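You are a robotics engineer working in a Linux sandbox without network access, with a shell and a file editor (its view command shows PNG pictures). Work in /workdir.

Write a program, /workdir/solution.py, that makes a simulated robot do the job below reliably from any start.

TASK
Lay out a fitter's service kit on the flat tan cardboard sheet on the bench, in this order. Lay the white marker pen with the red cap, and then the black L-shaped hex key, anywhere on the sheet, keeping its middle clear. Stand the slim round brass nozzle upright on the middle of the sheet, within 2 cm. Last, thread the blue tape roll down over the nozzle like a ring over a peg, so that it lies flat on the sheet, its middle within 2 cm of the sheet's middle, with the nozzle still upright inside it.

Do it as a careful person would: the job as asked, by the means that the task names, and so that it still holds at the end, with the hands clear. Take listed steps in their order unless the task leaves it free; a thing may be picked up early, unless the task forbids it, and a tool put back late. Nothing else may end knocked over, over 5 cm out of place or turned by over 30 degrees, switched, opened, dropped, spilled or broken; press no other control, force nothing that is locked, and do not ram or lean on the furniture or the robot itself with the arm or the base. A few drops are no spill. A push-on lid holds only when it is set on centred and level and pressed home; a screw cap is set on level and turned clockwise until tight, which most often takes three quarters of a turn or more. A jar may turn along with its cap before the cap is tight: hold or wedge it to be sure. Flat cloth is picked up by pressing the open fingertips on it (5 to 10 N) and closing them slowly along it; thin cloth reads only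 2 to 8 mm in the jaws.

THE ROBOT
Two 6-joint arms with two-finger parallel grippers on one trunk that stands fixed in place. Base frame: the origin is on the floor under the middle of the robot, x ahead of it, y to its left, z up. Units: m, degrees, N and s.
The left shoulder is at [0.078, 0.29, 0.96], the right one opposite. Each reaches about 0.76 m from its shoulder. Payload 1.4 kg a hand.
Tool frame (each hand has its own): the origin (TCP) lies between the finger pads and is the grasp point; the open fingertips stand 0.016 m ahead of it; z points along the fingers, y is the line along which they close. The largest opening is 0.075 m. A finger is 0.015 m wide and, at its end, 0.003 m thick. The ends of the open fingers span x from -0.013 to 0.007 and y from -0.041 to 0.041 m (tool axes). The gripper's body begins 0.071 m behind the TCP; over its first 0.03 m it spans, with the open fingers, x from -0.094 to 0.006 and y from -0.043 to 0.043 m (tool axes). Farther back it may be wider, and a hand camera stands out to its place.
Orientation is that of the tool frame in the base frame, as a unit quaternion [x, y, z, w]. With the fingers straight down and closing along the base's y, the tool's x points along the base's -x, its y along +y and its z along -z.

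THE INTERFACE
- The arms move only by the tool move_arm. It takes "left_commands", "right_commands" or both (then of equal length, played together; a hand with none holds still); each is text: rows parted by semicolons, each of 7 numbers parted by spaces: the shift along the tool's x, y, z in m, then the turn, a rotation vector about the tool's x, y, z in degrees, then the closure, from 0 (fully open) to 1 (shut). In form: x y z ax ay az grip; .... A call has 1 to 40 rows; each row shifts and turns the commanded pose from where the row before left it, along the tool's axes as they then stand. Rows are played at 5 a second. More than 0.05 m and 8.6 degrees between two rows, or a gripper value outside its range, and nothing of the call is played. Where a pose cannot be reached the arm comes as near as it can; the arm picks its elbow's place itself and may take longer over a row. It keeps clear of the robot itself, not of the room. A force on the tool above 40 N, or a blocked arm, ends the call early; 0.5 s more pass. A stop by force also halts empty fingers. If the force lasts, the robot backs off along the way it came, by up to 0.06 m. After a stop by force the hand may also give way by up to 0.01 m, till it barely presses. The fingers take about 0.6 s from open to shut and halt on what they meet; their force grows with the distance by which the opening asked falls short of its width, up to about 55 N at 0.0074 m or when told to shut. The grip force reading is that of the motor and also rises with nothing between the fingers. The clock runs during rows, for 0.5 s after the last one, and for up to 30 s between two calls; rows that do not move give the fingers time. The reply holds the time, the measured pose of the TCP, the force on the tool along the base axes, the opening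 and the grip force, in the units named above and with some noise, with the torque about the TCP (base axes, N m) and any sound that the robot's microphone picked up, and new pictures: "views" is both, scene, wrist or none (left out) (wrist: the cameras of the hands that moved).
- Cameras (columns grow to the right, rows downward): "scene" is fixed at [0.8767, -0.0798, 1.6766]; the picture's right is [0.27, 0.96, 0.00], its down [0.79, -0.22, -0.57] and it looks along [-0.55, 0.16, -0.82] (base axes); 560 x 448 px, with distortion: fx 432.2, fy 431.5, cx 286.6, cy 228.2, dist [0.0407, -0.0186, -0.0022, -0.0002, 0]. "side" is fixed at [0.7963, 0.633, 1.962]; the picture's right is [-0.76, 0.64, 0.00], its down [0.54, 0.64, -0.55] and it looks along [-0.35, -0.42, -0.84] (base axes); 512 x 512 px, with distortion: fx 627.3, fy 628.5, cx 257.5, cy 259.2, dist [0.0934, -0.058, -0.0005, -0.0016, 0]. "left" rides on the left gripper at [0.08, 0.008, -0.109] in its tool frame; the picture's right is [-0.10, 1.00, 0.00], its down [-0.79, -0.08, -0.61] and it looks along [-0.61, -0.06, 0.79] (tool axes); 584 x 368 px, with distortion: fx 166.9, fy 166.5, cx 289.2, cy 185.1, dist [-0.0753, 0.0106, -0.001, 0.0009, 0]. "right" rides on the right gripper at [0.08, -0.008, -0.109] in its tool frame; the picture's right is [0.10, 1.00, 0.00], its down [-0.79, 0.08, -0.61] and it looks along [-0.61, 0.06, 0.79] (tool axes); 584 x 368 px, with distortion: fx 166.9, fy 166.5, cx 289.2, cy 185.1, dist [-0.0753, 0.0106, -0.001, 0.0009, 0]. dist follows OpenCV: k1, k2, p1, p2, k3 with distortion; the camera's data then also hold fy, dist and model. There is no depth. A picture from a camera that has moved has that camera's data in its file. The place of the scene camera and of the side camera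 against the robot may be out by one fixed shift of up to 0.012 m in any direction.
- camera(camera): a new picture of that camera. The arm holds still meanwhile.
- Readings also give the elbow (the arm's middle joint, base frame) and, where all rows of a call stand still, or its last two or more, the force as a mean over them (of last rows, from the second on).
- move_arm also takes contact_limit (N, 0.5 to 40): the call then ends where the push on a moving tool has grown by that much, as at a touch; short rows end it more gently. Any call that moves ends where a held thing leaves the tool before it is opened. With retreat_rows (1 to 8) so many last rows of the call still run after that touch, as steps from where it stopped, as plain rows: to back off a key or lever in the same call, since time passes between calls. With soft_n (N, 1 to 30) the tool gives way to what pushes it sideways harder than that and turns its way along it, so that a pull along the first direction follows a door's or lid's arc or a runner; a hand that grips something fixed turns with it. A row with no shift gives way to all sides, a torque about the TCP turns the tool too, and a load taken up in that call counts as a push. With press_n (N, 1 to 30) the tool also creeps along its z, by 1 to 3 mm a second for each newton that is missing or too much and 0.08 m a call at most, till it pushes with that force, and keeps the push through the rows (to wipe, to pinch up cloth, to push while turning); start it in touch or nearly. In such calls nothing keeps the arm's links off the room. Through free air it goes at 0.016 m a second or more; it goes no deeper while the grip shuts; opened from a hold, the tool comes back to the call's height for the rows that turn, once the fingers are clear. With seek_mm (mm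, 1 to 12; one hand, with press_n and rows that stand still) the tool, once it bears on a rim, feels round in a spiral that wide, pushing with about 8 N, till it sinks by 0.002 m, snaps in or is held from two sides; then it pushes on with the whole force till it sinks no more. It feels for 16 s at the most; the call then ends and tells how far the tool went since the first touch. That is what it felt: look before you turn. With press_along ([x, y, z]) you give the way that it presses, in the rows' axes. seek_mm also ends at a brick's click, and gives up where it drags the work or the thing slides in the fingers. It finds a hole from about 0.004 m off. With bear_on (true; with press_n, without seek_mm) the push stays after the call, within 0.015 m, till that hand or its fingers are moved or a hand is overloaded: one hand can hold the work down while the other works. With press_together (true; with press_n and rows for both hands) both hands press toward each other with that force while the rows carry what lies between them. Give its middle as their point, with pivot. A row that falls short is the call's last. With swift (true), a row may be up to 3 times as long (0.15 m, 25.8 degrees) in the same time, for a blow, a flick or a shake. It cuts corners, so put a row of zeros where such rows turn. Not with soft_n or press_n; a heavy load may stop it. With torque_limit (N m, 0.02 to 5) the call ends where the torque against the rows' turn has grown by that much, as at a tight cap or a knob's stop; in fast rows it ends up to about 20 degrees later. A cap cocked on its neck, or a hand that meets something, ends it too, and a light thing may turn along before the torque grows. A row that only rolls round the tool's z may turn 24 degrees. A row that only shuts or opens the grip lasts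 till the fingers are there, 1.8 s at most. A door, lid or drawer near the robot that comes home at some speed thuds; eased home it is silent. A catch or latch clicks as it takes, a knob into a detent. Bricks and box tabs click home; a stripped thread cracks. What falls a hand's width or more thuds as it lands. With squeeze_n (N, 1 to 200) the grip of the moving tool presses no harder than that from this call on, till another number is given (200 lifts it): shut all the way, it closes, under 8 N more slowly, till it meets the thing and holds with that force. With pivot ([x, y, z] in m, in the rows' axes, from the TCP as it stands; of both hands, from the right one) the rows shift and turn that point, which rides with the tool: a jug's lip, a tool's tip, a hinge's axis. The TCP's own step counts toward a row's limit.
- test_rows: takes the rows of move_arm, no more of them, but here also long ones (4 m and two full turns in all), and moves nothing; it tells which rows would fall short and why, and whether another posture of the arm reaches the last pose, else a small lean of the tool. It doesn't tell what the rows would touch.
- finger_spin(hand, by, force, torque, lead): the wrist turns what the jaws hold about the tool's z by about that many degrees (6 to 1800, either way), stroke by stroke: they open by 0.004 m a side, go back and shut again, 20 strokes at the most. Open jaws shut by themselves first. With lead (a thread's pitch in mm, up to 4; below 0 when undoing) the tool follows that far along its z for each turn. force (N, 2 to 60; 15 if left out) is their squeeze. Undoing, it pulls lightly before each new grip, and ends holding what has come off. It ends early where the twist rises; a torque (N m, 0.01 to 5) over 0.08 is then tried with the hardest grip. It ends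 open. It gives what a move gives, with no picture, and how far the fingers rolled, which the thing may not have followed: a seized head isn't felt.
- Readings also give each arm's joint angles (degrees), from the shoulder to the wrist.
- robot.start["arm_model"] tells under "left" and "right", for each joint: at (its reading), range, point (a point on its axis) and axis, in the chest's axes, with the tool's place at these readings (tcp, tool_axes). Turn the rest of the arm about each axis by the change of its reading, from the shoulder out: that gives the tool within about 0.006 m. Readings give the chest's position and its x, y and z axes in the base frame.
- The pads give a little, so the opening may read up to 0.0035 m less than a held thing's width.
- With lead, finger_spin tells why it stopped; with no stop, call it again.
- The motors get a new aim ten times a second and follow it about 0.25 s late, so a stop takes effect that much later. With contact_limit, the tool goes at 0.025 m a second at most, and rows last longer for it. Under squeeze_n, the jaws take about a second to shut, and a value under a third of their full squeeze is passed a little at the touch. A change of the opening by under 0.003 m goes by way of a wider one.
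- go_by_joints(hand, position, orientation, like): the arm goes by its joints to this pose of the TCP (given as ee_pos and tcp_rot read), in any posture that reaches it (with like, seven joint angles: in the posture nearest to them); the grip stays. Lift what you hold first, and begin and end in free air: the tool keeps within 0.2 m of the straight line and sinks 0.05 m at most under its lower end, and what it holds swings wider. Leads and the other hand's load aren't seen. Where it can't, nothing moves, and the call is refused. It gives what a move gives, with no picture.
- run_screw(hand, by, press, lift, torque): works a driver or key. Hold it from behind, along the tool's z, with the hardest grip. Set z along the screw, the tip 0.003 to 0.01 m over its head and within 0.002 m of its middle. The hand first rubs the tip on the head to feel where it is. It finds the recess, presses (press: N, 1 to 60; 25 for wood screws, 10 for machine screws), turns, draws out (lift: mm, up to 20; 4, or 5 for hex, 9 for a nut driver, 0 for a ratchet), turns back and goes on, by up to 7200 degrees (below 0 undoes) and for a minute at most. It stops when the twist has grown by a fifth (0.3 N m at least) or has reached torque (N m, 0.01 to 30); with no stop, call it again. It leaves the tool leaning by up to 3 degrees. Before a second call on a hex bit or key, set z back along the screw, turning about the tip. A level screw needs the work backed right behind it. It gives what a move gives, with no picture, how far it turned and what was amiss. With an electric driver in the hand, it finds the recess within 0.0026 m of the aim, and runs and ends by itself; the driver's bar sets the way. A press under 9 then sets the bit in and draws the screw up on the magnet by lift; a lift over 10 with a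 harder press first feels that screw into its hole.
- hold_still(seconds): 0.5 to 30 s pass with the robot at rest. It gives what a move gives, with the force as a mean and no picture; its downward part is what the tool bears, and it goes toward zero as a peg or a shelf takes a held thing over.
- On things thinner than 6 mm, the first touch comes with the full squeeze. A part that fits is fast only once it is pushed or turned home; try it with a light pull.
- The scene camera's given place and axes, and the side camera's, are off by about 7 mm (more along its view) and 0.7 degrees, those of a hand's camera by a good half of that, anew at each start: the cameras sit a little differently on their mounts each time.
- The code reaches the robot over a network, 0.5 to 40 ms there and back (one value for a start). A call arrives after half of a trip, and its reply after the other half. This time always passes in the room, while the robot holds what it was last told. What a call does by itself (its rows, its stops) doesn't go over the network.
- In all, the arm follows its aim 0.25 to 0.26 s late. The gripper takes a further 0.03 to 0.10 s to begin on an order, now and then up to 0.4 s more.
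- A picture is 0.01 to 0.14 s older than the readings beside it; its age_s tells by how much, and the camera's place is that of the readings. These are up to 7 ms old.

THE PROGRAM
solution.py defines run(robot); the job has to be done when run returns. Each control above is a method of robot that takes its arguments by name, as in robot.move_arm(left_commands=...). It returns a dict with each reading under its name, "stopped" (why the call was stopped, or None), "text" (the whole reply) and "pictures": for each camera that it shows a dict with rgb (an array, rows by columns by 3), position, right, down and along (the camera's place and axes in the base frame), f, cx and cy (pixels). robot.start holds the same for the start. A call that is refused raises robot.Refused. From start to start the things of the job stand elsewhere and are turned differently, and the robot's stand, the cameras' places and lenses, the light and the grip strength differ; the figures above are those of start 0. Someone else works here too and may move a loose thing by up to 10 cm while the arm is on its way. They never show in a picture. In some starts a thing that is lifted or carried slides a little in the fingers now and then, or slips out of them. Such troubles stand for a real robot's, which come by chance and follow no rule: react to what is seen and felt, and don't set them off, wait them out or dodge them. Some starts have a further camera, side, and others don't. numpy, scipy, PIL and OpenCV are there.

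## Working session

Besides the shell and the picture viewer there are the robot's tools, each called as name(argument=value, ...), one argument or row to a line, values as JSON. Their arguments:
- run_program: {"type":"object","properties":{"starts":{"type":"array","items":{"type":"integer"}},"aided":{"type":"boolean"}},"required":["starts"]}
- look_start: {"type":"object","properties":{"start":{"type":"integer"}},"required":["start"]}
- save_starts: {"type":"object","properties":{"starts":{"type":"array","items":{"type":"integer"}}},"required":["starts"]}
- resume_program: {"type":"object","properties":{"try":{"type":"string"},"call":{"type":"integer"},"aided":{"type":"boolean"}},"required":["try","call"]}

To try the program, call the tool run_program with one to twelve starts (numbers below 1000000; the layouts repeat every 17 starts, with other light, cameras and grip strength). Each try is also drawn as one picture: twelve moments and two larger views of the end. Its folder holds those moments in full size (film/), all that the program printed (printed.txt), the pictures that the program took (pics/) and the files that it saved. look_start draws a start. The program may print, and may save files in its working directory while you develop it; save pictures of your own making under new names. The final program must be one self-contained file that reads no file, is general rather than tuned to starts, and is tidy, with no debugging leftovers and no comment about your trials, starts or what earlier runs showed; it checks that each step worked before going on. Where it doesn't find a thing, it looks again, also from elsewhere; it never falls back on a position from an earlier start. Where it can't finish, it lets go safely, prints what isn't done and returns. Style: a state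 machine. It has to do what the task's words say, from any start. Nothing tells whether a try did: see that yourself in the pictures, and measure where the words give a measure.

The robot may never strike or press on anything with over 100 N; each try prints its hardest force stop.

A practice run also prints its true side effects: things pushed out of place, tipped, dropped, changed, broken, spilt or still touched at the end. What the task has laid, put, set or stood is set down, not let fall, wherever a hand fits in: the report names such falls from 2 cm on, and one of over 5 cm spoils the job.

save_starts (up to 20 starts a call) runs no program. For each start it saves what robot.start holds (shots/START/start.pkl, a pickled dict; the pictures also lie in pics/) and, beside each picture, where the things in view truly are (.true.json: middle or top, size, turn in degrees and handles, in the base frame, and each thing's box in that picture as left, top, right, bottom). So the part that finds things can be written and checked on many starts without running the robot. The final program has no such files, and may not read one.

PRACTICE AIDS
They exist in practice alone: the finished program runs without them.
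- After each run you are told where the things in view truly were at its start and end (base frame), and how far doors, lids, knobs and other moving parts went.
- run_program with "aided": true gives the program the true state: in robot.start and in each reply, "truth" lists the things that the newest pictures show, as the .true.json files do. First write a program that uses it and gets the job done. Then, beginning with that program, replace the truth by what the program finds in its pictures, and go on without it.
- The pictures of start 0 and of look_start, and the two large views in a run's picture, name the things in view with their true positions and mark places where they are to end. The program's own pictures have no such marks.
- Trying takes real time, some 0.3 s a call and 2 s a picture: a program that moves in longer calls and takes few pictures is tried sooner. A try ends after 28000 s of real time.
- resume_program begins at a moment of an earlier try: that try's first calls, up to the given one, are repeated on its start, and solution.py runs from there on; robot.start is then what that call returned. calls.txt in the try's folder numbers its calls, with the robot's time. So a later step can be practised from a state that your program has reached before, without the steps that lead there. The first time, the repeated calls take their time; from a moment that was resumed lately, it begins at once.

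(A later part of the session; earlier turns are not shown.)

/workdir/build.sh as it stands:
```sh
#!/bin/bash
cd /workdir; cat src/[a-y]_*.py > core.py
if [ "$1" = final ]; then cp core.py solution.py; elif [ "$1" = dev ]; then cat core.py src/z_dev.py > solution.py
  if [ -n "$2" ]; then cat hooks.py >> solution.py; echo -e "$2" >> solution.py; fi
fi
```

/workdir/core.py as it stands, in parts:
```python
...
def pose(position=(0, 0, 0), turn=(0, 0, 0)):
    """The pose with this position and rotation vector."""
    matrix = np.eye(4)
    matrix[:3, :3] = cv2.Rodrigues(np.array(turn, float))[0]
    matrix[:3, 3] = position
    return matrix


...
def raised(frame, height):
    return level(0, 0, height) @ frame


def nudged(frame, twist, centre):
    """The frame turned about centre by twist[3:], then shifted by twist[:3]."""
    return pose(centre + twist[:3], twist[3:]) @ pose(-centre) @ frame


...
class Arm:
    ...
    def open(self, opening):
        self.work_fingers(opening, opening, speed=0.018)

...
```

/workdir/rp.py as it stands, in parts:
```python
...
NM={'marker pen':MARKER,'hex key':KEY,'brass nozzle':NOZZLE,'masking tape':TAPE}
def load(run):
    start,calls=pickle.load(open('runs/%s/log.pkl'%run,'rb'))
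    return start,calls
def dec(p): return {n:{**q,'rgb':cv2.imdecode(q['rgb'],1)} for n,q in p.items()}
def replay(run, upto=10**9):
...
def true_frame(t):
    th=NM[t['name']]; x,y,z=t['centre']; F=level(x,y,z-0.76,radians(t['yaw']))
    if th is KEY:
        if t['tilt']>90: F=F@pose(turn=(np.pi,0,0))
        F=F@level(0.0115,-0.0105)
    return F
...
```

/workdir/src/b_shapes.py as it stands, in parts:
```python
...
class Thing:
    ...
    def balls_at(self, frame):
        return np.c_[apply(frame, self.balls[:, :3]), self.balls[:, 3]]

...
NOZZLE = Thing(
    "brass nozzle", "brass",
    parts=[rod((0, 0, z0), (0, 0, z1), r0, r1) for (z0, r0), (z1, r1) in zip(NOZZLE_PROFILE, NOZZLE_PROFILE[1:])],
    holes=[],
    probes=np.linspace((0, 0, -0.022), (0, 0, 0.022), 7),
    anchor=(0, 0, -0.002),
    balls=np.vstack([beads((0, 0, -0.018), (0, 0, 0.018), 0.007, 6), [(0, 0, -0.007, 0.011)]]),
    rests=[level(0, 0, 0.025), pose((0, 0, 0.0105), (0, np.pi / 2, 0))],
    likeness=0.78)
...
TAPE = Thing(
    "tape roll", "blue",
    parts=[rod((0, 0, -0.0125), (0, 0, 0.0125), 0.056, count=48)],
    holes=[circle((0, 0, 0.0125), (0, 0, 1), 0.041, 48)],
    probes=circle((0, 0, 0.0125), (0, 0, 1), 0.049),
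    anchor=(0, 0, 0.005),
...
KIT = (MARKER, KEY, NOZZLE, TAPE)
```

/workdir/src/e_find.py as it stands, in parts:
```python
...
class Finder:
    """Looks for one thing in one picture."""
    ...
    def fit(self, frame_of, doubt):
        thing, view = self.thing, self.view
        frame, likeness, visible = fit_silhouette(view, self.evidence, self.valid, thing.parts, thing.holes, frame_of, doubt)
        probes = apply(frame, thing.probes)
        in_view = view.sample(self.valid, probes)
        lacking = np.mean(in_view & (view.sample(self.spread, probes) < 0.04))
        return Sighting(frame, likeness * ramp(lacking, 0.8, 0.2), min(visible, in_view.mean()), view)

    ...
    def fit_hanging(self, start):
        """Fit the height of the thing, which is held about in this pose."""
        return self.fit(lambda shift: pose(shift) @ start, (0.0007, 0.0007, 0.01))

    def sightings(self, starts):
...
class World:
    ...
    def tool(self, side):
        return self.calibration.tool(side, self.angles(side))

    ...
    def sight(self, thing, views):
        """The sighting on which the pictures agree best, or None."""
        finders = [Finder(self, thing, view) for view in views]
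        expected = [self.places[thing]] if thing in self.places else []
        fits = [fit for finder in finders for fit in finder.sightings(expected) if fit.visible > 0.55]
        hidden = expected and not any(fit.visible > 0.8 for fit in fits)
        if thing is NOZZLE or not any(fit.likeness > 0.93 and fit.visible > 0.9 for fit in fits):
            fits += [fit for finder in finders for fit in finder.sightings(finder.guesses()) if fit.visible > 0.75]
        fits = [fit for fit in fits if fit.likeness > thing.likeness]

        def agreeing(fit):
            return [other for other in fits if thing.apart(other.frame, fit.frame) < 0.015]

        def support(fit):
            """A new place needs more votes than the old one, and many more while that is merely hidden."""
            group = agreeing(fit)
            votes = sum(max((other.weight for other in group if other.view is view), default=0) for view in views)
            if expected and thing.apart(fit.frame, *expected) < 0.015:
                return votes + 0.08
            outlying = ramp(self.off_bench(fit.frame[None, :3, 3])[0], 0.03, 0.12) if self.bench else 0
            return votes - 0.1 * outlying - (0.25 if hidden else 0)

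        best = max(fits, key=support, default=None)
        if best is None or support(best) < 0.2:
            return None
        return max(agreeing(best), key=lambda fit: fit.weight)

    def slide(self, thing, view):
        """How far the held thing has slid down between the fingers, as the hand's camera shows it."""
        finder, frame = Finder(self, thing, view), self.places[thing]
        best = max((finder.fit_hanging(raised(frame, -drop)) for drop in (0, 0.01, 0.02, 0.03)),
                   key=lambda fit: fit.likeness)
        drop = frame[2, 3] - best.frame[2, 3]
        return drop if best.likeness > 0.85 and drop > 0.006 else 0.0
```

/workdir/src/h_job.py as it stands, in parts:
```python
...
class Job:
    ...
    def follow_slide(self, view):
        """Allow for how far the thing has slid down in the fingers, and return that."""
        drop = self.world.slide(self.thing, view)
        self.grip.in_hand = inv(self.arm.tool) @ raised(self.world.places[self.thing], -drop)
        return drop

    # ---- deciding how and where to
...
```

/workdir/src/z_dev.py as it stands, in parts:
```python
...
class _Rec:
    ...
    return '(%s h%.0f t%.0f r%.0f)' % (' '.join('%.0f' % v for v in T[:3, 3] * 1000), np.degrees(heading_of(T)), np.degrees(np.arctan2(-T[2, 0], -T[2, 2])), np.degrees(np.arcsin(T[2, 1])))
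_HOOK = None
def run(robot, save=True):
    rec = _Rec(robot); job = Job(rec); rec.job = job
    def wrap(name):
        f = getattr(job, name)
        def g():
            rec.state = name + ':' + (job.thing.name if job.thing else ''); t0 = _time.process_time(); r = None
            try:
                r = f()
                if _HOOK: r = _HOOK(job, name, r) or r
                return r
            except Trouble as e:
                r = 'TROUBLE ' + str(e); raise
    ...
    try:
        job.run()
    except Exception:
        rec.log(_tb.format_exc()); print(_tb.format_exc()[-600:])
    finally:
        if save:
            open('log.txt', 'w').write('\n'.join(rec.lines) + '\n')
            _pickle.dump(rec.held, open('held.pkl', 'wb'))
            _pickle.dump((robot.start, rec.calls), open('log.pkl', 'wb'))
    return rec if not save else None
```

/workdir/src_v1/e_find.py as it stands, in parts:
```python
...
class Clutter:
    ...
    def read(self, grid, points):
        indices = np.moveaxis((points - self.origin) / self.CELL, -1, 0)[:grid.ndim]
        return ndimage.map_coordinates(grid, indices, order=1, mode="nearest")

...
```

```bash
cd /workdir && for s in 17 18 20; do grep "bra" runs/011_start$s/log.txt | sed -n '6,13p' | cut -c1-170; echo; done; sed -n '20,100p' runs/011_start19/log.txt | cut -c1-190
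```

```text
#111 128s cpu0.6 recover bra r at(437 -84 28 y3 t0) TRUE(437 -84 28 y-70 t0) -> CHOOSE
#111 128s cpu0.3 plan bra r target(437 -89 28 h93 t20 r0) open 0.050 -> APPROACH
#115 134s cpu0.7 approach bra r at(435 -82 28 y93 t0) TRUE(437 -84 28 y-70 t0) -> DESCEND
#118 138s cpu0.1 descend bra r at(435 -83 28 y93 t0) TRUE(437 -84 28 y-70 t0) -> GRASP
#121 142s cpu0.2 grasp bra r tool(435 -87 69 h93 t20 r-0) off[-1.  1. 41.] gap 21.2 held(435 -83 71 y93 t0) TRUE(435 -84 70 y-71 t0) INH[ 1. -0.  1.] -> CARRY
#125 143s cpu0.5 carry bra r tool(470 -9 66 h94 t20 r-0) off[-2.  0. 40.] gap 21.2 held(470 -6 68 y94 t0) TRUE(471 -8 68 y-69 t1) INH[ 2. -1. -1.] -> SET_DOWN
#133 152s cpu0.1 set_down bra r tool(471 -10 25 h94 t20 r0) off[-1. -0. -1.] gap 21.2 held(470 -6 27 y94 t0) -> RELEASE
#138 157s cpu0.8 release bra r at(470 -7 28 y97 t0) sheet(471 -6 3 y14 t0) TRUE(472 -8 28 y-69 t0) -> CHOOSE

#114 139s cpu0.6 recover bra r at(448 -127 28 y4 t0) TRUE(449 -129 28 y-24 t0) -> CHOOSE
#114 139s cpu0.2 plan bra r target(448 -131 28 h94 t10 r0) open 0.050 -> APPROACH
#118 145s cpu0.8 approach bra r at(448 -129 28 y94 t0) TRUE(449 -129 28 y-24 t0) -> DESCEND
#121 149s cpu0.1 descend bra r at(447 -130 28 y94 t0) TRUE(449 -129 28 y-24 t0) -> GRASP
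#124 154s cpu0.2 grasp bra r tool(446 -132 68 h94 t10 r1) off[-1.  1. 40.] gap 21.1 held(446 -130 71 y94 t1) TRUE(448 -129 70 y-24 t0) INH[-1. -2.  1.] -> CARRY
#128 156s cpu0.6 carry bra r tool(416 -4 66 h91 t10 r0) off[-1. -1. 41.] gap 21.1 held(416 -2 69 y91 t0) TRUE(419 -2 69 y-27 t0) INH[ 0. -3. -0.] -> SET_DOWN
#136 165s cpu0.1 set_down bra r tool(416 -3 26 h91 t10 r0) off[-1.  0.  0.] gap 21.1 held(416 -0 28 y91 t0) -> RELEASE
#141 169s cpu0.8 release bra r at(416 1 28 y90 t0) sheet(417 -0 3 y0 t0) TRUE(419 -1 28 y-27 t0) -> CHOOSE

#115 134s cpu0.6 recover bra r at(420 -118 13 y177 t90) TRUE(422 -116 14 y75 t97) -> CHOOSE
#115 134s cpu0.2 plan bra r target(397 -116 18 h-3 t40 r-0) open 0.042 -> APPROACH
#119 136s cpu0.7 approach bra r at(420 -117 13 y173 t90) TRUE(422 -116 14 y75 t97) -> DESCEND
#122 140s cpu0.1 descend bra r at(420 -116 13 y174 t90) TRUE(422 -116 14 y75 t97) -> GRASP
#130 149s cpu0.2 grasp bra r tool(394 -112 63 h-5 t40 r-0) off[-3.  2. 45.] gap 14.0 held(416 -114 56 y177 t89) TRUE(422 -114 56 y77 t96) INH[-4.  0.  4.] -> CARRY
#134 154s cpu0.8 carry bra r tool(444 -112 85 h-71 t-48 r-0) off[-3. -2. 35.] gap 14.0 held(441 -106 63 y109 t1) TRUE(441 -108 55 y66 t8) INH[-7. -1.  4.] -> SET_DOWN
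#142 164s cpu0.1 set_down bra r tool(447 -109 58 h-71 t-50 r0) off[1. 1. 8.] gap 14.0 held(445 -102 36 y109 t1) -> RELEASE
#147 168s cpu1.0 release bra r at(445 -107 28 y107 t0) sheet(445 -102 3 y-11 t0) TRUE(446 -106 28 y65 t0) -> CHOOSE

#110 128s cpu0.5 recover bra r at(469 -199 11 y-90 t90) TRUE(469 -197 11 y19 t97) -> CHOOSE
#110 128s cpu0.2 plan bra r target(469 -214 16 h-90 t-35 r0) open 0.042 -> APPROACH
#115 135s cpu0.8 approach bra r at(467 -197 11 y-87 t90) TRUE(469 -197 11 y19 t97) -> DESCEND
#118 138s cpu0.1 descend bra r at(468 -197 11 y-87 t90) TRUE(469 -197 11 y19 t97) -> GRASP
#127 148s cpu0.2 grasp bra r tool(471 -211 63 h-86 t-35 r-0) off[ 2.  1. 47.] gap 14.3 held(470 -196 53 y-168 t90) TRUE(471 -196 52 y45 t97) INH[-0.  1.  1.] -> CARRY
#131 153s cpu0.6 carry bra r tool(488 11 79 h-41 t54 r-1) off[-3. -0. 36.] gap 14.3 held(495 5 64 y-41 t1) TRUE(493 6 60 y-33 t7) INH[ 5. -0.  1.] -> SET_DOWN
#139 162s cpu0.1 set_down bra r tool(492 11 46 h-41 t55 r0) off[ 1. -0.  4.] gap 14.3 held(499 5 32 y-41 t1) -> RELEASE
#144 167s cpu0.7 release bra r at(498 7 28 y-53 t0) sheet(498 5 3 y-1 t0) TRUE(495 8 28 y-33 t0) -> CHOOSE
#144 167s cpu1.0 plan tap l target(403 325 20 h-73 t40 r0) open 0.034 -> APPROACH
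#150 178s cpu0.7 approach tap l at(449 328 12 y107 t0) TRUE(449 333 12 y-179 t0) -> DESCEND
#153 182s cpu0.1 descend tap l at(450 327 12 y107 t0) TRUE(449 333 12 y-179 t0) -> GRASP
#157 186s cpu0.1 grasp tap l tool(402 319 63 h-73 t40 r-1) off[-1. -1. 43.] gap 17.0 held(448 326 54 y107 t1) TRUE(445 335 56 y-175 t1) INH[ 6. -1. -7.] -> CARRY
#161 190s cpu0.7 carry tap l tool(443 -1 98 h-71 t39 r-1) off[-4.  3. 74.] gap 16.1 held(490 9 88 y109 t1) TRUE(488 13 90 y-174 t7) INH[ 3. -0. -4.] -> TROUBLE the brass nozzle is no longer 
#161 190s cpu0.0 recover tap l at(490 9 88 y109 t1) TRUE(488 13 90 y-174 t7) -> CARRY
#165 194s cpu0.8 carry tap l tool(450 259 60 h-80 t40 r-0) off[-2.  1. 40.] gap 16.1 held(497 262 52 y100 t1) TRUE(495 266 53 y177 t8) INH[ 3. -2. -4.] -> SET_DOWN
#172 202s cpu0.1 set_down tap l tool(452 259 27 h-80 t40 r-0) off[-1.  1.  7.] gap 16.1 held(499 261 19 y100 t0) -> RELEASE
#177 207s cpu0.6 release tap l at(497 265 12 y100 t0) sheet(497 5 3 y-1 t0) TRUE(498 268 12 y175 t0) -> CHOOSE
#177 207s cpu0.2 plan bra l target(484 64 19 h-80 t35 r-0) open 0.042 -> APPROACH
#182 211s cpu0.7 approach bra l at(488 40 14 y101 t90) TRUE(489 42 14 y18 t97) -> DESCEND
#185 215s cpu0.1 descend bra l at(487 43 14 y100 t90) TRUE(489 42 14 y18 t97) -> GRASP
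#194 224s cpu0.2 grasp bra l tool(482 66 63 h-80 t35 r-0) off[-1.  1. 45.] gap 14.1 held(486 43 56 y169 t90) TRUE(486 41 55 y34 t97) INH[-1. -1.  2.] -> CARRY
#194 224s cpu0.2 carry bra l tool(482 66 63 h-80 t35 r-0) off[-18.  65.  12.] gap 14.1 held(486 43 56 y169 t90) TRUE(486 41 55 y34 t97) INH[-1. -1.  2.] -> TROUBLE the arm finds no way there
#194 224s cpu0.0 recover bra l at(486 43 56 y169 t90) TRUE(486 41 55 y34 t97) -> CARRY
#198 228s cpu0.6 carry bra l tool(427 -198 58 h-60 t35 r-0) off[-2.  3. 40.] gap 14.1 held(438 -217 51 y122 t90) TRUE(439 -218 50 y55 t97) INH[-0.  1.  1.] -> SET_DOWN
#204 235s cpu0.1 set_down bra l tool(429 -202 18 h-60 t36 r0) off[ 1. -2.  0.] gap 14.0 held(441 -222 11 y-28 t90) -> RELEASE
#209 240s cpu0.7 release bra l at(442 -224 10 y120 t90) sheet(505 4 3 y-2 t0) TRUE(444 -223 11 y55 t97) -> CHOOSE
#209 240s cpu0.2 plan bra r target(434 -211 16 h120 t-35 r0) open 0.042 -> APPROACH
#215 253s cpu0.8 approach bra r at(441 -222 11 y120 t90) TRUE(444 -223 11 y55 t97) -> DESCEND
#218 257s cpu0.1 descend bra r at(442 -221 11 y120 t90) TRUE(444 -223 11 y55 t97) -> GRASP
#226 266s cpu0.2 grasp bra r tool(433 -207 64 h120 t-36 r0) off[-1.  1. 48.] gap 14.3 held(441 -221 47 y-163 t90) TRUE(442 -222 54 y54 t97) INH[ 6. -0. -5.] -> CARRY
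#230 270s cpu0.8 carry bra r tool(510 -12 83 h108 t53 r1) off[-1.  0. 34.] gap 14.3 held(504 5 62 y108 t1) TRUE(507 -3 63 y-57 t4) INH[ 4. -0. -7.] -> SET_DOWN
#241 283s cpu0.1 set_down bra r tool(511 -13 47 h108 t54 r-0) off[ 1. -1. -3.] gap 14.3 held(506 3 25 y108 t0) -> RELEASE
#246 288s cpu0.9 release bra r at(509 -6 28 y0 t0) sheet(505 4 3 y-2 t0) TRUE(510 -6 28 y-58 t0) -> CHOOSE
#246 288s cpu0.6 plan tap l target(543 276 21 h-86 t25 r0) open 0.044 -> APPROACH
#252 300s cpu0.7 approach tap l at(499 265 12 y-86 t0) TRUE(498 268 12 y175 t0) -> DESCEND
#255 304s cpu0.1 descend tap l at(499 266 12 y-86 t0) TRUE(498 268 12 y175 t0) -> GRASP
#259 309s cpu0.1 grasp tap l tool(545 274 60 h-86 t25 r-0) off[-1.  0. 39.] gap 17.4 held(498 265 54 y-86 t0) TRUE(497 269 55 y174 t0) INH[ 3. -1. -2.] -> CARRY
#263 313s cpu0.7 carry tap l tool(520 48 100 h-22 t25 r0) off[-1.  2. 78.] gap 17.4 held(507 2 94 y-22 t1) TRUE(505 6 94 y-122 t1) INH[ 3.  3. -2.] -> SET_DOWN
#271 323s cpu0.1 set_down tap l tool(519 46 21 h-22 t25 r0) off[-3.  1. -0.] gap 17.4 held(506 1 15 y-22 t0) -> RELEASE
#276 327s cpu0.7 release tap l at(505 5 16 y-18 t0) sheet(506 5 3 y-2 t0) TRUE(506 5 15 y-122 t0) -> CHOOSE
#282 333s cpu1.1 inspect  l sheet(505 5 3 y-2 t0)tap(505 4 16 y-19 t0) mar(506 117 12 y163 t0) hex(499 -109 6 y177 t0) bra(510 -8 28 y9 t0) -> DONE
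```

```bash
cd /workdir && python - <<'E'
from rp import *
s,c=load('011_start19')
for i in range(140,166):
    n,kw,o,st=c[i]
    if n=='camera':
        print(i,st,[(t['name'][:9],t['centre'],t['tilt']) for t in o['truth'] if t['name'] in ('brass nozzle','corrugated layer pad','marker pen') and 'tilt' in t])
    else: print(i,st,o['time_s'],o['left_ee_pos'],o['right_ee_pos'],[l for l in o['text'].split('\n') if not l.startswith(('left','right','chest','time'))])
E
```

```text
140 release:brass nozzle 166.8 [0.268, 0.4304, 0.96] [0.4909, 0.0151, 0.8481] []
141 release:brass nozzle [('marker pe', [0.498, 0.119, 0.772], 0), ('corrugate', [0.498, 0.005, 0.761], 0), ('brass noz', [0.495, 0.008, 0.788], 0)]
142 release:brass nozzle [('marker pe', [0.498, 0.119, 0.772], 0), ('corrugate', [0.498, 0.005, 0.761], 0), ('brass noz', [0.495, 0.008, 0.788], 0)]
143 release:brass nozzle [('marker pe', [0.498, 0.119, 0.772], 0), ('corrugate', [0.498, 0.005, 0.761], 0), ('brass noz', [0.495, 0.008, 0.788], 0)]
144 approach:tape roll 169.6 [0.268, 0.4304, 0.9601] [0.4911, 0.0153, 0.8661] []
145 approach:tape roll 173.9 [0.268, 0.4304, 0.9601] [0.2709, -0.4358, 0.9561] []
146 approach:tape roll 178.1 [0.4009, 0.3265, 0.8301] [0.271, -0.436, 0.9562] []
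147 approach:tape roll [('marker pe', [0.498, 0.119, 0.772], 0), ('corrugate', [0.498, 0.005, 0.761], 0), ('brass noz', [0.495, 0.008, 0.788], 0)]
148 approach:tape roll [('marker pe', [0.498, 0.119, 0.772], 0), ('corrugate', [0.498, 0.005, 0.761], 0), ('brass noz', [0.495, 0.008, 0.788], 0)]
149 approach:tape roll [('marker pe', [0.498, 0.119, 0.772], 0), ('corrugate', [0.498, 0.005, 0.761], 0), ('brass noz', [0.495, 0.008, 0.788], 0)]
150 descend:tape roll 179.9 [0.4001, 0.3225, 0.8202] [0.271, -0.4361, 0.9562] []
151 descend:tape roll 181.9 [0.4003, 0.3217, 0.7715] [0.2711, -0.4362, 0.9563] []
152 descend:tape roll [('marker pe', [0.498, 0.119, 0.772], 0), ('corrugate', [0.498, 0.005, 0.761], 0), ('brass noz', [0.495, 0.008, 0.788], 0)]
153 grasp:tape roll 182.9 [0.4026, 0.3209, 0.7723] [0.2711, -0.4362, 0.9563] []
154 grasp:tape roll 184.5 [0.4049, 0.321, 0.7737] [0.2711, -0.4363, 0.9563] []
155 grasp:tape roll 186.4 [0.4007, 0.3198, 0.8166] [0.2711, -0.4363, 0.9564] []
156 grasp:tape roll [('marker pe', [0.498, 0.119, 0.772], 0), ('corrugate', [0.498, 0.005, 0.761], 0), ('brass noz', [0.495, 0.008, 0.788], 0)]
157 carry:tape roll 190.3 [0.4454, 0.0025, 0.8528] [0.2712, -0.436, 0.9562] []
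158 carry:tape roll [('marker pe', [0.498, 0.119, 0.772], 0), ('corrugate', [0.498, 0.005, 0.761], 0), ('brass noz', [0.495, 0.008, 0.788], 0)]
159 carry:tape roll [('marker pe', [0.498, 0.119, 0.772], 0), ('corrugate', [0.498, 0.005, 0.761], 0), ('brass noz', [0.495, 0.008, 0.788], 0)]
160 carry:tape roll [('marker pe', [0.498, 0.119, 0.772], 0), ('corrugate', [0.498, 0.005, 0.761], 0), ('brass noz', [0.495, 0.008, 0.788], 0)]
161 carry:tape roll 194.3 [0.4492, 0.2617, 0.8142] [0.2713, -0.4361, 0.9563] []
162 carry:tape roll [('marker pe', [0.498, 0.119, 0.772], 0), ('corrugate', [0.498, 0.005, 0.761], 0), ('brass noz', [0.489, 0.042, 0.774], 97)]
163 carry:tape roll [('marker pe', [0.498, 0.119, 0.772], 0), ('corrugate', [0.498, 0.005, 0.761], 0), ('brass noz', [0.489, 0.042, 0.774], 97)]
164 carry:tape roll [('marker pe', [0.498, 0.119, 0.772], 0), ('corrugate', [0.498, 0.005, 0.761], 0), ('brass noz', [0.489, 0.042, 0.774], 97)]
165 set_down:tape roll 196.0 [0.4512, 0.2616, 0.816] [0.2714, -0.4361, 0.9564] []
```

```bash
cd /workdir && export OMP_NUM_THREADS=1; ./build.sh; cat t_see.py; python t_dbg.py 011_start19:160:bra; python - <<'E'
from rp import *
s,c=load('011_start19')
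a=cv2.imread('v/a.png')
p=dec(c[160][2]['pictures'])['left']['rgb'][...,::-1]; q=dec(c[156][2]['pictures'])['left']['rgb'][...,::-1]
f=lambda p:cv2.resize(p,None,fx=320/p.shape[0],fy=320/p.shape[0])
b=np.hstack([f(q),f(p)]); W=max(a.shape[1],b.shape[1])
cv2.imwrite('v/a.png',np.vstack([np.pad(x,((0,0),(0,W-x.shape[1]),(0,0))) for x in (a,b)]))
E
```

```text
# replay aided runs: locate at each look, compare with the truth
import glob,os,time
from rp import *
from multiprocessing import Pool
NOSIDE='noside' in sys.argv
def err(th,F,t):
    T=true_frame(t)
    if th is NOZZLE:
        up=F[2,2]>0.7
        return norm(F[:2,3]-T[:2,3])+(0.1 if up!=(t['tilt']<45) else 0)
    return th.apart(F,T)
def one(run):
    out=[]; views=[]; done=False; t0=time.process_time(); E={th:[] for th in KIT}; n=0
    for i,st,vs,w,tr in replay(run,200):
        if i<0: continue
        if NOSIDE: vs=[v for v in vs if v.name!='side']
        if st.startswith('survey'):
            views+=vs
            if vs[0].name in SIDES: continue
            w.map_out(views); seen=list(w.places); held=None; must=KIT
        else:
            sub=next((th for th in KIT if th.name in st),None); kind=st.split(':')[0]
            if kind in('lift','grasp','descend'): continue
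            held=sub if kind in('carry','set_down') else None
            if held: w.places[held]=true_frame(tr[[k for k in NM if NM[k] is held][0]])
            if kind=='release': F=true_frame(tr[[k for k in NM if NM[k] is sub][0]]); w.places[sub]=level(0.003,-0.002)@F
            seen=w.locate(vs,held); must=KIT if kind=='inspect' else [sub] if not held else []
        n+=1
        for k,th in NM.items():
            if th in seen:
                e=err(th,w.places[th],tr[k]); E[th].append(e)
                if e>0.012: out.append('#%d %s WRONG %s %.0f'%(i,st[:12],th.name[:3],e*1000))
            elif th in must: out.append('#%d %s miss %s'%(i,st[:12],th.name[:3]))
    return '%s %.1fs/look med %s %s'%(run,(time.process_time()-t0)/max(n,1),[round(np.median(e)*1000) if e else 0 for e in E.values()],'; '.join(out))
if __name__=='__main__':
    runs=[os.path.basename(d) for p in sys.argv[1:] for d in sorted(glob.glob('runs/'+p))]
    cv2.setNumThreads(1)
    with Pool(2) as P:
        for r in P.imap(one,runs): print(r[:400],flush=True)
```

View /workdir/v/a.png

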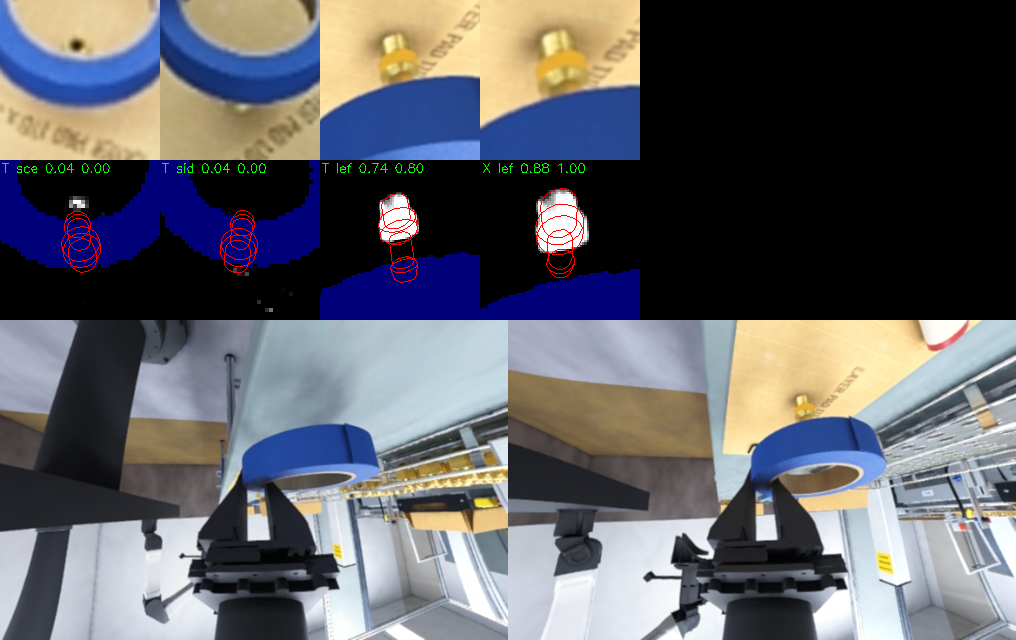

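```bash
cd /workdir && python - <<'E'
p='/workdir/src/e_find.py'; s=open(p).read()
i=s.index('    def slide(')
s=s[:i]+'''    def in_grip(self, thing, view):
        """The held thing's pose: as it was thought to be, unless the hand's camera shows that it has slid."""
        finder, frame = Finder(self, thing, view), self.places[thing]
        best = max((finder.fit_hanging(raised(frame, -drop)) for drop in (0, 0.01, 0.02, 0.03)),
                   key=lambda fit: fit.likeness)
        slide = norm(thing.balls_at(best.frame) - thing.balls_at(frame), axis=1).max()
        return best.frame if best.likeness > 0.85 and slide > 0.007 else frame
'''
s=s.replace('''        """Fit the height of the thing, which is held about in this pose."""
        return self.fit(lambda shift: pose(shift) @ start, (0.0007, 0.0007, 0.01))
''','''        """Fit the height of the thing, which is held about in this pose. Only the ring shows how it leans."""
        lean = 0.1 if self.thing is TAPE else 0.002
        return self.fit(lambda change: nudged(start, np.r_[change, 0], start[:3, 3]), (0.0007, 0.0007, 0.01, lean, lean))
''')
s=s.replace('''        hidden = expected and not any(fit.visible > 0.8 for fit in fits)
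        if thing is NOZZLE or not any(fit.likeness > 0.93 and fit.visible > 0.9 for fit in fits):
''','''        plain = [fit.likeness for fit in fits if fit.visible > 0.9]
        # It is sought elsewhere only if its old place is in plain view. A fallen nozzle can look like a standing one.
        if not expected or (plain and (max(plain) < 0.93 or thing is NOZZLE)):
''')
s=s.replace('''            """A new place needs more votes than the old one, and many more while that is merely hidden."""''','''            """A new place needs more votes than the old one."""''')
s=s.replace(" - (0.25 if hidden else 0)","")
open(p,'w').write(s)
p='/workdir/src/h_job.py'; s=open(p).read()
s=s.replace('''        """Allow for how far the thing has slid down in the fingers, and return that."""
        drop = self.world.slide(self.thing, view)
        self.grip.in_hand = inv(self.arm.tool) @ raised(self.world.places[self.thing], -drop)
        return drop
''','''        """Allow for how the thing has slid in the fingers. Returns how far it has sunk."""
        before, now = self.world.places[self.thing], self.world.in_grip(self.thing, view)
        self.world.places[self.thing], self.grip.in_hand = now, inv(self.arm.tool) @ now
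        return before[2, 3] - now[2, 3]
''')
open(p,'w').write(s)
p='/workdir/src/b_shapes.py'; s=open(p).read()
s=s.replace("pose((0, 0, 0.0105), (0, np.pi / 2, 0))","pose((0, 0, 0.0105), (0, radians(97), 0))")
open(p,'w').write(s)
E
./build.sh; cat > t_hand.py <<'E'
import sys,glob,os,time
from rp import *
from multiprocessing import Pool
TH={t.name:t for t in KIT}
def one(d):
    run=os.path.basename(d); held=pickle.load(open(d+'/held.pkl','rb')); out=[]; sl=[]
    for i,st,views,w,truth in replay(run):
        if not st.startswith(('grasp','carry')) or i+1 not in held: continue
        th=TH[st.split(':')[1]]; v=views[-1]; tool=w.tool(v.name); w.places={th:tool@held[i+1]}; F=w.places[th]
        G=w.in_grip(th,v); t=truth[[k for k in NM if NM[k] is th][0]]; T=true_frame(t)
        if th is TAPE:
            b=Finder(w,th,v).fit_hanging(F); sl.append('%.0f/%d'%(np.degrees(np.arccos(b.frame[2,2])),t['tilt']))
        if G is not F or (F-T)[2,3]>0.006: out.append('#%d %s true dz%.0f t%d got %s t%.0f'%(i,st[:9],(T-F)[2,3]*1000,t['tilt'],((G-F)[:3,3]*1000).round(),np.degrees(np.arccos(G[2,2]))))
    return run+' tape '+' '.join(sl)+' '+'; '.join(out)
if __name__=='__main__':
    cv2.setNumThreads(1)
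    with Pool(2) as P:
        for r in P.imap(one,[d for p in sys.argv[1:] for d in sorted(glob.glob('runs/'+p))]): print(r)
E
export OMP_NUM_THREADS=1 OPENBLAS_NUM_THREADS=1; sed -i 's/replay(run,200)/replay(run,300)/' t_see.py; python t_hand.py '009*' '01[01]*'; python t_see.py noside '009*' '01[01]*'
```

```text
009_start10 tape 3/1 2/3 #145 grasp:bra true dz-21 t1 got [  0.   0. -22.] t1; #149 carry:bra true dz-23 t0 got [  1.   0. -24.] t1; #153 carry:bra true dz-24 t3 got [  1.   1. -26.] t1; #186 carry:hex true dz-8 t25 got [  2.   1. -13.] t0
009_start12 tape 2/0 1/0 
010_start14 tape 1/1 1/1 
010_start23 tape 2/1 4/1 #111 grasp:bra true dz-26 t1 got [  1.   0. -30.] t0; #115 carry:bra true dz-28 t1 got [ -0.   0. -29.] t1; #127 carry:bra true dz-28 t0 got [  1.   0. -30.] t0; #185 carry:tap true dz1 t1 got [-0.  1. -6.] t8
010_start24 tape 2/1 2/1 
010_start26 tape 0/1 1/1 
010_start32 tape 0/0 0/1 
010_start33 tape 2/2 1/2 
011_start17 tape 3/0 5/1 #150 grasp:tap true dz0 t0 got [-0.  0. -4.] t6; #154 carry:tap true dz2 t1 got [-0. -0. -4.] t7
011_start18 tape 2/1 4/1 
011_start19 tape 5/1 7/7 4/8 2/0 1/1 
011_start20 tape 2/1 2/1 #133 carry:bra true dz-8 t8 got [0. 0. 0.] t1
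009_start10 0.6s/look med [3, 3, 3, 2] 
009_start12 0.7s/look med [5, 3, 1, 3] 
010_start14 0.6s/look med [5, 3, 4, 2] 
010_start23 0.6s/look med [3, 2, 2, 4] #19 approach:mar miss mar
010_start24 0.6s/look med [4, 2, 3, 3] 
010_start26 0.6s/look med [3, 2, 2, 2] 
010_start32 0.6s/look med [4, 2, 2, 1] 
010_start33 0.6s/look med [2, 2, 3, 1] 
011_start17 0.6s/look med [5, 2, 3, 3] 
011_start18 0.6s/look med [2, 3, 3, 4] 
011_start19 0.5s/look med [3, 1, 2, 2] #176 release:tape WRONG mar 13
011_start20 0.6s/look med [4, 1, 1, 2] 
```

```bash
cd /workdir && sed -i 's/best.likeness > 0.85 and slide > 0.007/best.likeness > 0.85 and slide > 0.013/' src/e_find.py && python - <<'E'
p='/workdir/src/z_dev.py'; s=open(p).read()
s=s.replace("    rec = _Rec(robot); job","    rec = _Rec(robot)\n    if _NOSIDE: rec.start = {**rec.start, 'pictures': {k: v for k, v in rec.start['pictures'].items() if k != 'side'}}\n    job")
s=s.replace("_HOOK = None","_HOOK = None; _NOSIDE = False")
s=s.replace("_pickle.dump((robot.start,","_pickle.dump((rec.start,")
open(p,'w').write(s)
E
./build.sh dev '_DROPS = KIT; _NOSIDE = True'; python -c "import solution"
```

```text
(no output)
```

run_program(
  starts=[21,40,41,46,49,50],
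  aided=true,
)

```text
start 21: the program ran to its end; ended at 539 s after 401 calls; force stops 0; side effects: none; picture: runs/012_start21/film.png
truly, at the start (base frame, m): marker pen middle [0.482, 0.318, 0.769], turned -131.0 degrees; corrugated layer pad middle [0.524, -0.104, 0.761], turned 174.0 degrees; hex key middle [0.594, -0.447, 0.762], turned 43.0 degrees; brass nozzle middle [0.544, -0.301, 0.785], turned -71.0 degrees; masking tape middle [0.511, 0.168, 0.772], turned -168.0 degrees
truly, at the end (base frame, m): marker pen middle [0.532, -0.007, 0.771], turned -167.0 degrees; corrugated layer pad middle [0.528, -0.114, 0.761], turned 176.0 degrees; hex key middle [0.533, -0.224, 0.765], turned -4.0 degrees; brass nozzle middle [0.529, -0.118, 0.788], turned -51.0 degrees; masking tape middle [0.515, -0.112, 0.775], turned 70.0 degrees; bench carton front flap middle [0.668, -0.53, 0.84], turned to 258.0 degrees (shut 0.0, open 240.0)
truly, parts that move: bench carton front flap turns from 0 (shut) to 240 (open) degrees: 258 at the start, 258 to 258 on the way, 258 at the end; bench carton left flap turns from 0 (shut) to 240 (open) degrees: 255 at the start, 255 to 255.2 on the way, 255.2 at the end; bench carton right flap turns from 0 (shut) to 240 (open) degrees: 255 at the start, 255 to 255 on the way, 255 at the end; leak tester clamp turns from 0 (shut) to 100 (open) degrees: 100 at the start, 100 to 100 on the way, 100 at the end; leak test start button slides from 0 (shut) to 5 (open) mm: -0 at the start, -0 to -0 on the way, -0 at the end; bench carton back flap turns from 0 (shut) to 240 (open) degrees: 258 at the start, 258 to 258 on the way, 258 at the end
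DESCEND: the marker pen is not between the fingers
GRASP: TEST drop
GRASP: the hand is held up
GRASP: the hex key is not in the hand
GRASP: TEST drop
GRASP: TEST drop
GRASP: the brass nozzle is not in the hand
GRASP: TEST drop
DESCEND: the tape roll is not between the fingers
DESCEND: the tape roll is not between the fingers
DESCEND: the tape roll is not between the fingers
DESCEND: the tape roll is not between the fingers
DESCEND: the tape roll is not between the fingers
The kit is laid out.

start 40: the program ran to its end; ended at 352 s after 282 calls; force stops 0; side effects: none; picture: runs/012_start40/film.png
truly, at the start (base frame, m): marker pen middle [0.577, 0.276, 0.769], turned -100.0 degrees; corrugated layer pad middle [0.447, -0.096, 0.761], turned -174.0 degrees; hex key middle [0.433, -0.326, 0.762], turned 135.0 degrees; brass nozzle middle [0.527, -0.403, 0.785], turned -161.0 degrees; masking tape middle [0.451, 0.173, 0.772], turned -78.0 degrees; brass fitting middle [0.659, 0.036, 0.807], turned -139.0 degrees; brass fitting middle [0.66, 0.435, 0.807], turned 90.0 degrees; brass fitting middle [0.659, 0.398, 0.807], turned 161.0 degrees; brass fitting middle [0.659, 0.361, 0.807], turned 40.0 degrees; brass fitting middle [0.66, 0.325, 0.807], turned 164.0 degrees; brass fitting middle [0.66, 0.072, 0.807], turned -26.0 degrees; bench carton front flap middle [0.604, -0.525, 0.84], turned to 258.0 degrees (shut 0.0, open 240.0); brass fitting middle [0.697, 0.036, 0.807], turned 159.0 degrees; brass fitting middle [0.659, 0.288, 0.807], turned 160.0 degrees
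truly, at the end (base frame, m): marker pen middle [0.468, -0.198, 0.771], turned -158.0 degrees; corrugated layer pad middle [0.459, -0.087, 0.761], turned -173.0 degrees; hex key middle [0.446, 0.006, 0.765], turned 157.0 degrees; brass nozzle middle [0.458, -0.089, 0.788], turned -49.0 degrees; masking tape middle [0.447, -0.089, 0.775], turned -122.0 degrees; bench carton front flap middle [0.604, -0.525, 0.84], turned to 258.0 degrees (shut 0.0, open 240.0); brass fitting middle [0.66, 0.435, 0.807], turned 90.0 degrees; brass fitting middle [0.659, 0.398, 0.807], turned 161.0 degrees; brass fitting middle [0.659, 0.361, 0.807], turned 40.0 degrees; brass fitting middle [0.66, 0.325, 0.807], turned 164.0 degrees; brass fitting middle [0.659, 0.288, 0.807], turned 160.0 degrees; brass fitting middle [0.696, 0.436, 0.807], turned -33.0 degrees
truly, parts that move: bench carton front flap turns from 0 (shut) to 240 (open) degrees: 258 at the start, 258 to 258 on the way, 258 at the end; bench carton left flap turns from 0 (shut) to 240 (open) degrees: 255 at the start, 255 to 255 on the way, 255 at the end; bench carton right flap turns from 0 (shut) to 240 (open) degrees: 255 at the start, 255 to 255 on the way, 255 at the end
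GRASP: TEST drop
GRASP: TEST drop
GRASP: stopped in row 7 (right hand): the held thing left the tool; the commanded pose is now the measured one
GRASP: TEST drop
GRASP: TEST drop
GRASP: stopped in row 7 (right hand): the held thing left the tool; the commanded pose is now the measured one
The kit is laid out.

start 41: the program ran to its end; ended at 590 s after 459 calls; force stops 0; side effects: spare pad was pushed out of place; picture: runs/012_start41/film.png
truly, at the start (base frame, m): marker pen middle [0.524, 0.36, 0.769], turned -120.0 degrees; corrugated layer pad middle [0.47, 0.0, 0.761], turned 0.0 degrees; hex key middle [0.378, -0.298, 0.762], turned -113.0 degrees; brass nozzle middle [0.592, -0.317, 0.785], turned 0.0 degrees; masking tape middle [0.403, 0.25, 0.772], turned 173.0 degrees; brass fitting middle [0.659, 0.136, 0.807], turned -139.0 degrees; brass fitting middle [0.66, 0.172, 0.807], turned -26.0 degrees; bench carton front flap middle [0.604, -0.425, 0.84], turned to 258.0 degrees (shut 0.0, open 240.0); brass fitting middle [0.66, 0.278, 0.807], turned 157.0 degrees
truly, at the end (base frame, m): marker pen middle [0.537, 0.123, 0.771], turned -167.0 degrees; corrugated layer pad middle [0.527, 0.024, 0.761], turned 0.0 degrees; hex key middle [0.535, -0.099, 0.765], turned 165.0 degrees; brass nozzle middle [0.529, 0.024, 0.788], turned 33.0 degrees; masking tape middle [0.525, 0.026, 0.775], turned 69.0 degrees; bench carton front flap middle [0.612, -0.419, 0.84], turned to 262.4 degrees (shut 0.0, open 240.0); brass fitting middle [0.66, 0.425, 0.807], turned 164.0 degrees; brass fitting middle [0.659, 0.461, 0.807], turned 40.0 degrees; brass fitting middle [0.659, 0.388, 0.807], turned 160.0 degrees; brass fitting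 middle [0.659, 0.498, 0.807], turned 161.0 degrees; brass fitting middle [0.66, 0.351, 0.807], turned 157.0 degrees; brass fitting middle [0.66, 0.535, 0.807], turned 90.0 degrees; brass fitting middle [0.659, 0.314, 0.807], turned -80.0 degrees; brass fitting middle [0.66, 0.278, 0.807], turned 157.0 degrees
truly, parts that move: bench carton front flap turns from 0 (shut) to 240 (open) degrees: 258 at the start, 258 to 262.4 on the way, 262.4 at the end; bench carton left flap turns from 0 (shut) to 240 (open) degrees: 255 at the start, 254.4 to 255 on the way, 254.4 at the end; bench carton right flap turns from 0 (shut) to 240 (open) degrees: 255 at the start, 255 to 255 on the way, 255 at the end; bench carton back flap turns from 0 (shut) to 240 (open) degrees: 258 at the start, 258 to 258 on the way, 258 at the end
DESCEND: the marker pen is not between the fingers
GRASP: TEST drop
GRASP: TEST drop
GRASP: stopped in row 7 (right hand): the held thing left the tool; the commanded pose is now the measured one
GRASP: TEST drop
CARRY: the arm finds no way there
GRASP: the brass nozzle is not in the hand
CARRY: the marker pen is no longer in its place
GRASP: TEST drop
DESCEND: the tape roll is not between the fingers
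DESCEND: the tape roll is not between the fingers
DESCEND: the tape roll is not between the fingers
DESCEND: the tape roll is not between the fingers
The kit is laid out.

start 46: the program ran to its end; ended at 326 s after 278 calls; force stops 0; side effects: none; picture: runs/012_start46/film.png
truly, at the start (base frame, m): marker pen middle [0.394, 0.419, 0.769], turned 125.0 degrees; corrugated layer pad middle [0.42, -0.05, 0.761], turned 0.0 degrees; hex key middle [0.378, -0.425, 0.762], turned 1.0 degrees; brass nozzle middle [0.502, -0.375, 0.785], turned 125.0 degrees; masking tape middle [0.334, 0.171, 0.772], turned 92.0 degrees; brass fitting middle [0.609, 0.448, 0.807], turned 161.0 degrees; brass fitting middle [0.609, 0.411, 0.807], turned 40.0 degrees; brass fitting middle [0.61, 0.485, 0.807], turned 90.0 degrees; brass fitting middle [0.61, 0.375, 0.807], turned 164.0 degrees; brass fitting middle [0.609, 0.338, 0.807], turned 160.0 degrees; brass fitting middle [0.61, 0.301, 0.807], turned 157.0 degrees; brass fitting middle [0.646, 0.448, 0.807], turned 156.0 degrees; brass fitting middle [0.646, 0.411, 0.807], turned 42.0 degrees; brass fitting middle [0.609, 0.086, 0.807], turned -139.0 degrees; brass fitting middle [0.646, 0.486, 0.807], turned -33.0 degrees; brass fitting middle [0.609, 0.264, 0.807], turned -80.0 degrees
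truly, at the end (base frame, m): marker pen middle [0.416, 0.057, 0.772], turned -165.0 degrees; corrugated layer pad middle [0.42, -0.055, 0.761], turned 0.0 degrees; hex key middle [0.411, -0.161, 0.765], turned -16.0 degrees; brass nozzle middle [0.417, -0.057, 0.788], turned -4.0 degrees; masking tape middle [0.416, -0.05, 0.775], turned 55.0 degrees; bench carton front flap middle [0.554, -0.475, 0.84], turned to 258.0 degrees (shut 0.0, open 240.0); brass fitting middle [0.609, 0.448, 0.807], turned 161.0 degrees; brass fitting middle [0.609, 0.411, 0.807], turned 40.0 degrees; brass fitting middle [0.61, 0.485, 0.807], turned 90.0 degrees; brass fitting middle [0.61, 0.375, 0.807], turned 164.0 degrees; brass fitting middle [0.609, 0.338, 0.807], turned 160.0 degrees; brass fitting middle [0.61, 0.301, 0.807], turned 157.0 degrees; brass fitting middle [0.646, 0.448, 0.807], turned 156.0 degrees; brass fitting middle [0.646, 0.411, 0.807], turned 42.0 degrees; brass fitting middle [0.609, 0.264, 0.807], turned -80.0 degrees; brass fitting middle [0.646, 0.486, 0.807], turned -33.0 degrees
truly, parts that move: bench carton front flap turns from 0 (shut) to 240 (open) degrees: 258 at the start, 258 to 258 on the way, 258 at the end; bench carton left flap turns from 0 (shut) to 240 (open) degrees: 255 at the start, 255 to 255 on the way, 255 at the end; bench carton right flap turns from 0 (shut) to 240 (open) degrees: 255 at the start, 255 to 255 on the way, 255 at the end
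GRASP: TEST drop
GRASP: TEST drop
GRASP: TEST drop
SET_DOWN: the hand meets no ground
SET_DOWN: the hand meets no ground
RECOVER: the hand meets no ground
GRASP: TEST drop
The kit is laid out.

start 49: the program ran to its end; ended at 415 s after 266 calls; force stops 0; side effects: none; picture: runs/012_start49/film.png
truly, at the start (base frame, m): marker pen middle [0.543, 0.307, 0.769], turned 80.0 degrees; corrugated layer pad middle [0.496, -0.105, 0.761], turned 3.0 degrees; hex key middle [0.472, -0.354, 0.762], turned -156.0 degrees; brass nozzle middle [0.581, -0.425, 0.785], turned -136.0 degrees; masking tape middle [0.489, 0.136, 0.772], turned 86.0 degrees; brass fitting middle [0.66, 0.435, 0.807], turned 90.0 degrees; brass fitting middle [0.659, 0.398, 0.807], turned 161.0 degrees; brass fitting middle [0.659, 0.361, 0.807], turned 40.0 degrees; brass fitting middle [0.66, 0.325, 0.807], turned 164.0 degrees; brass fitting middle [0.659, 0.288, 0.807], turned 160.0 degrees; bench carton front flap middle [0.604, -0.525, 0.84], turned to 258.0 degrees (shut 0.0, open 240.0); brass fitting middle [0.696, 0.436, 0.807], turned -33.0 degrees; brass fitting middle [0.696, 0.398, 0.807], turned 156.0 degrees; brass fitting middle [0.66, 0.251, 0.807], turned 157.0 degrees; brass fitting middle [0.696, 0.361, 0.807], turned 42.0 degrees
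truly, at the end (base frame, m): marker pen middle [0.464, 0.123, 0.791], turned 38.0 degrees; corrugated layer pad middle [0.496, -0.105, 0.761], turned 3.0 degrees; hex key middle [0.472, -0.354, 0.762], turned -156.0 degrees; brass nozzle middle [0.581, -0.425, 0.785], turned -136.0 degrees; masking tape middle [0.489, 0.136, 0.772], turned 86.0 degrees; bench carton front flap middle [0.604, -0.525, 0.84], turned to 258.0 degrees (shut 0.0, open 240.0); brass fitting middle [0.66, 0.435, 0.807], turned 90.0 degrees; brass fitting middle [0.659, 0.398, 0.807], turned 161.0 degrees; brass fitting middle [0.659, 0.361, 0.807], turned 40.0 degrees; brass fitting middle [0.66, 0.325, 0.807], turned 164.0 degrees; brass fitting middle [0.659, 0.288, 0.807], turned 160.0 degrees
truly, parts that move: bench carton front flap turns from 0 (shut) to 240 (open) degrees: 258 at the start, 258 to 258 on the way, 258 at the end; bench carton left flap turns from 0 (shut) to 240 (open) degrees: 255 at the start, 255 to 255 on the way, 255 at the end; bench carton right flap turns from 0 (shut) to 240 (open) degrees: 255 at the start, 255 to 255 on the way, 255 at the end
GRASP: TEST drop
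Not done: marker pen, hex key, brass nozzle, tape roll

start 50: the program ran to its end; ended at 286 s after 230 calls; force stops 0; side effects: none; picture: runs/012_start50/film.png
truly, at the start (base frame, m): marker pen middle [0.51, 0.274, 0.769], turned 159.0 degrees; corrugated layer pad middle [0.52, -0.1, 0.761], turned 0.0 degrees; hex key middle [0.469, -0.332, 0.762], turned -130.0 degrees; brass nozzle middle [0.629, -0.401, 0.785], turned 86.0 degrees; masking tape middle [0.48, 0.148, 0.772], turned -169.0 degrees; brass fitting middle [0.71, 0.072, 0.807], turned -26.0 degrees; brass fitting middle [0.709, 0.036, 0.807], turned -139.0 degrees; brass fitting middle [0.71, 0.178, 0.807], turned 157.0 degrees; brass fitting middle [0.709, 0.214, 0.807], turned -80.0 degrees; brass fitting middle [0.71, 0.251, 0.807], turned 157.0 degrees
truly, at the end (base frame, m): marker pen middle [0.52, 0.022, 0.772], turned 180.0 degrees; corrugated layer pad middle [0.522, -0.1, 0.761], turned 0.0 degrees; hex key middle [0.502, -0.235, 0.765], turned 165.0 degrees; brass nozzle middle [0.521, -0.1, 0.788], turned 88.0 degrees; masking tape middle [0.517, -0.1, 0.775], turned -162.0 degrees; bench carton front flap middle [0.654, -0.525, 0.84], turned to 258.0 degrees (shut 0.0, open 240.0)
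truly, parts that move: bench carton front flap turns from 0 (shut) to 240 (open) degrees: 258 at the start, 258 to 258 on the way, 258 at the end; bench carton left flap turns from 0 (shut) to 240 (open) degrees: 255 at the start, 255 to 255 on the way, 255 at the end; bench carton right flap turns from 0 (shut) to 240 (open) degrees: 255 at the start, 255 to 255 on the way, 255 at the end
GRASP: TEST drop
GRASP: TEST drop
GRASP: a pose is out of reach
GRASP: TEST drop
The kit is laid out.
```

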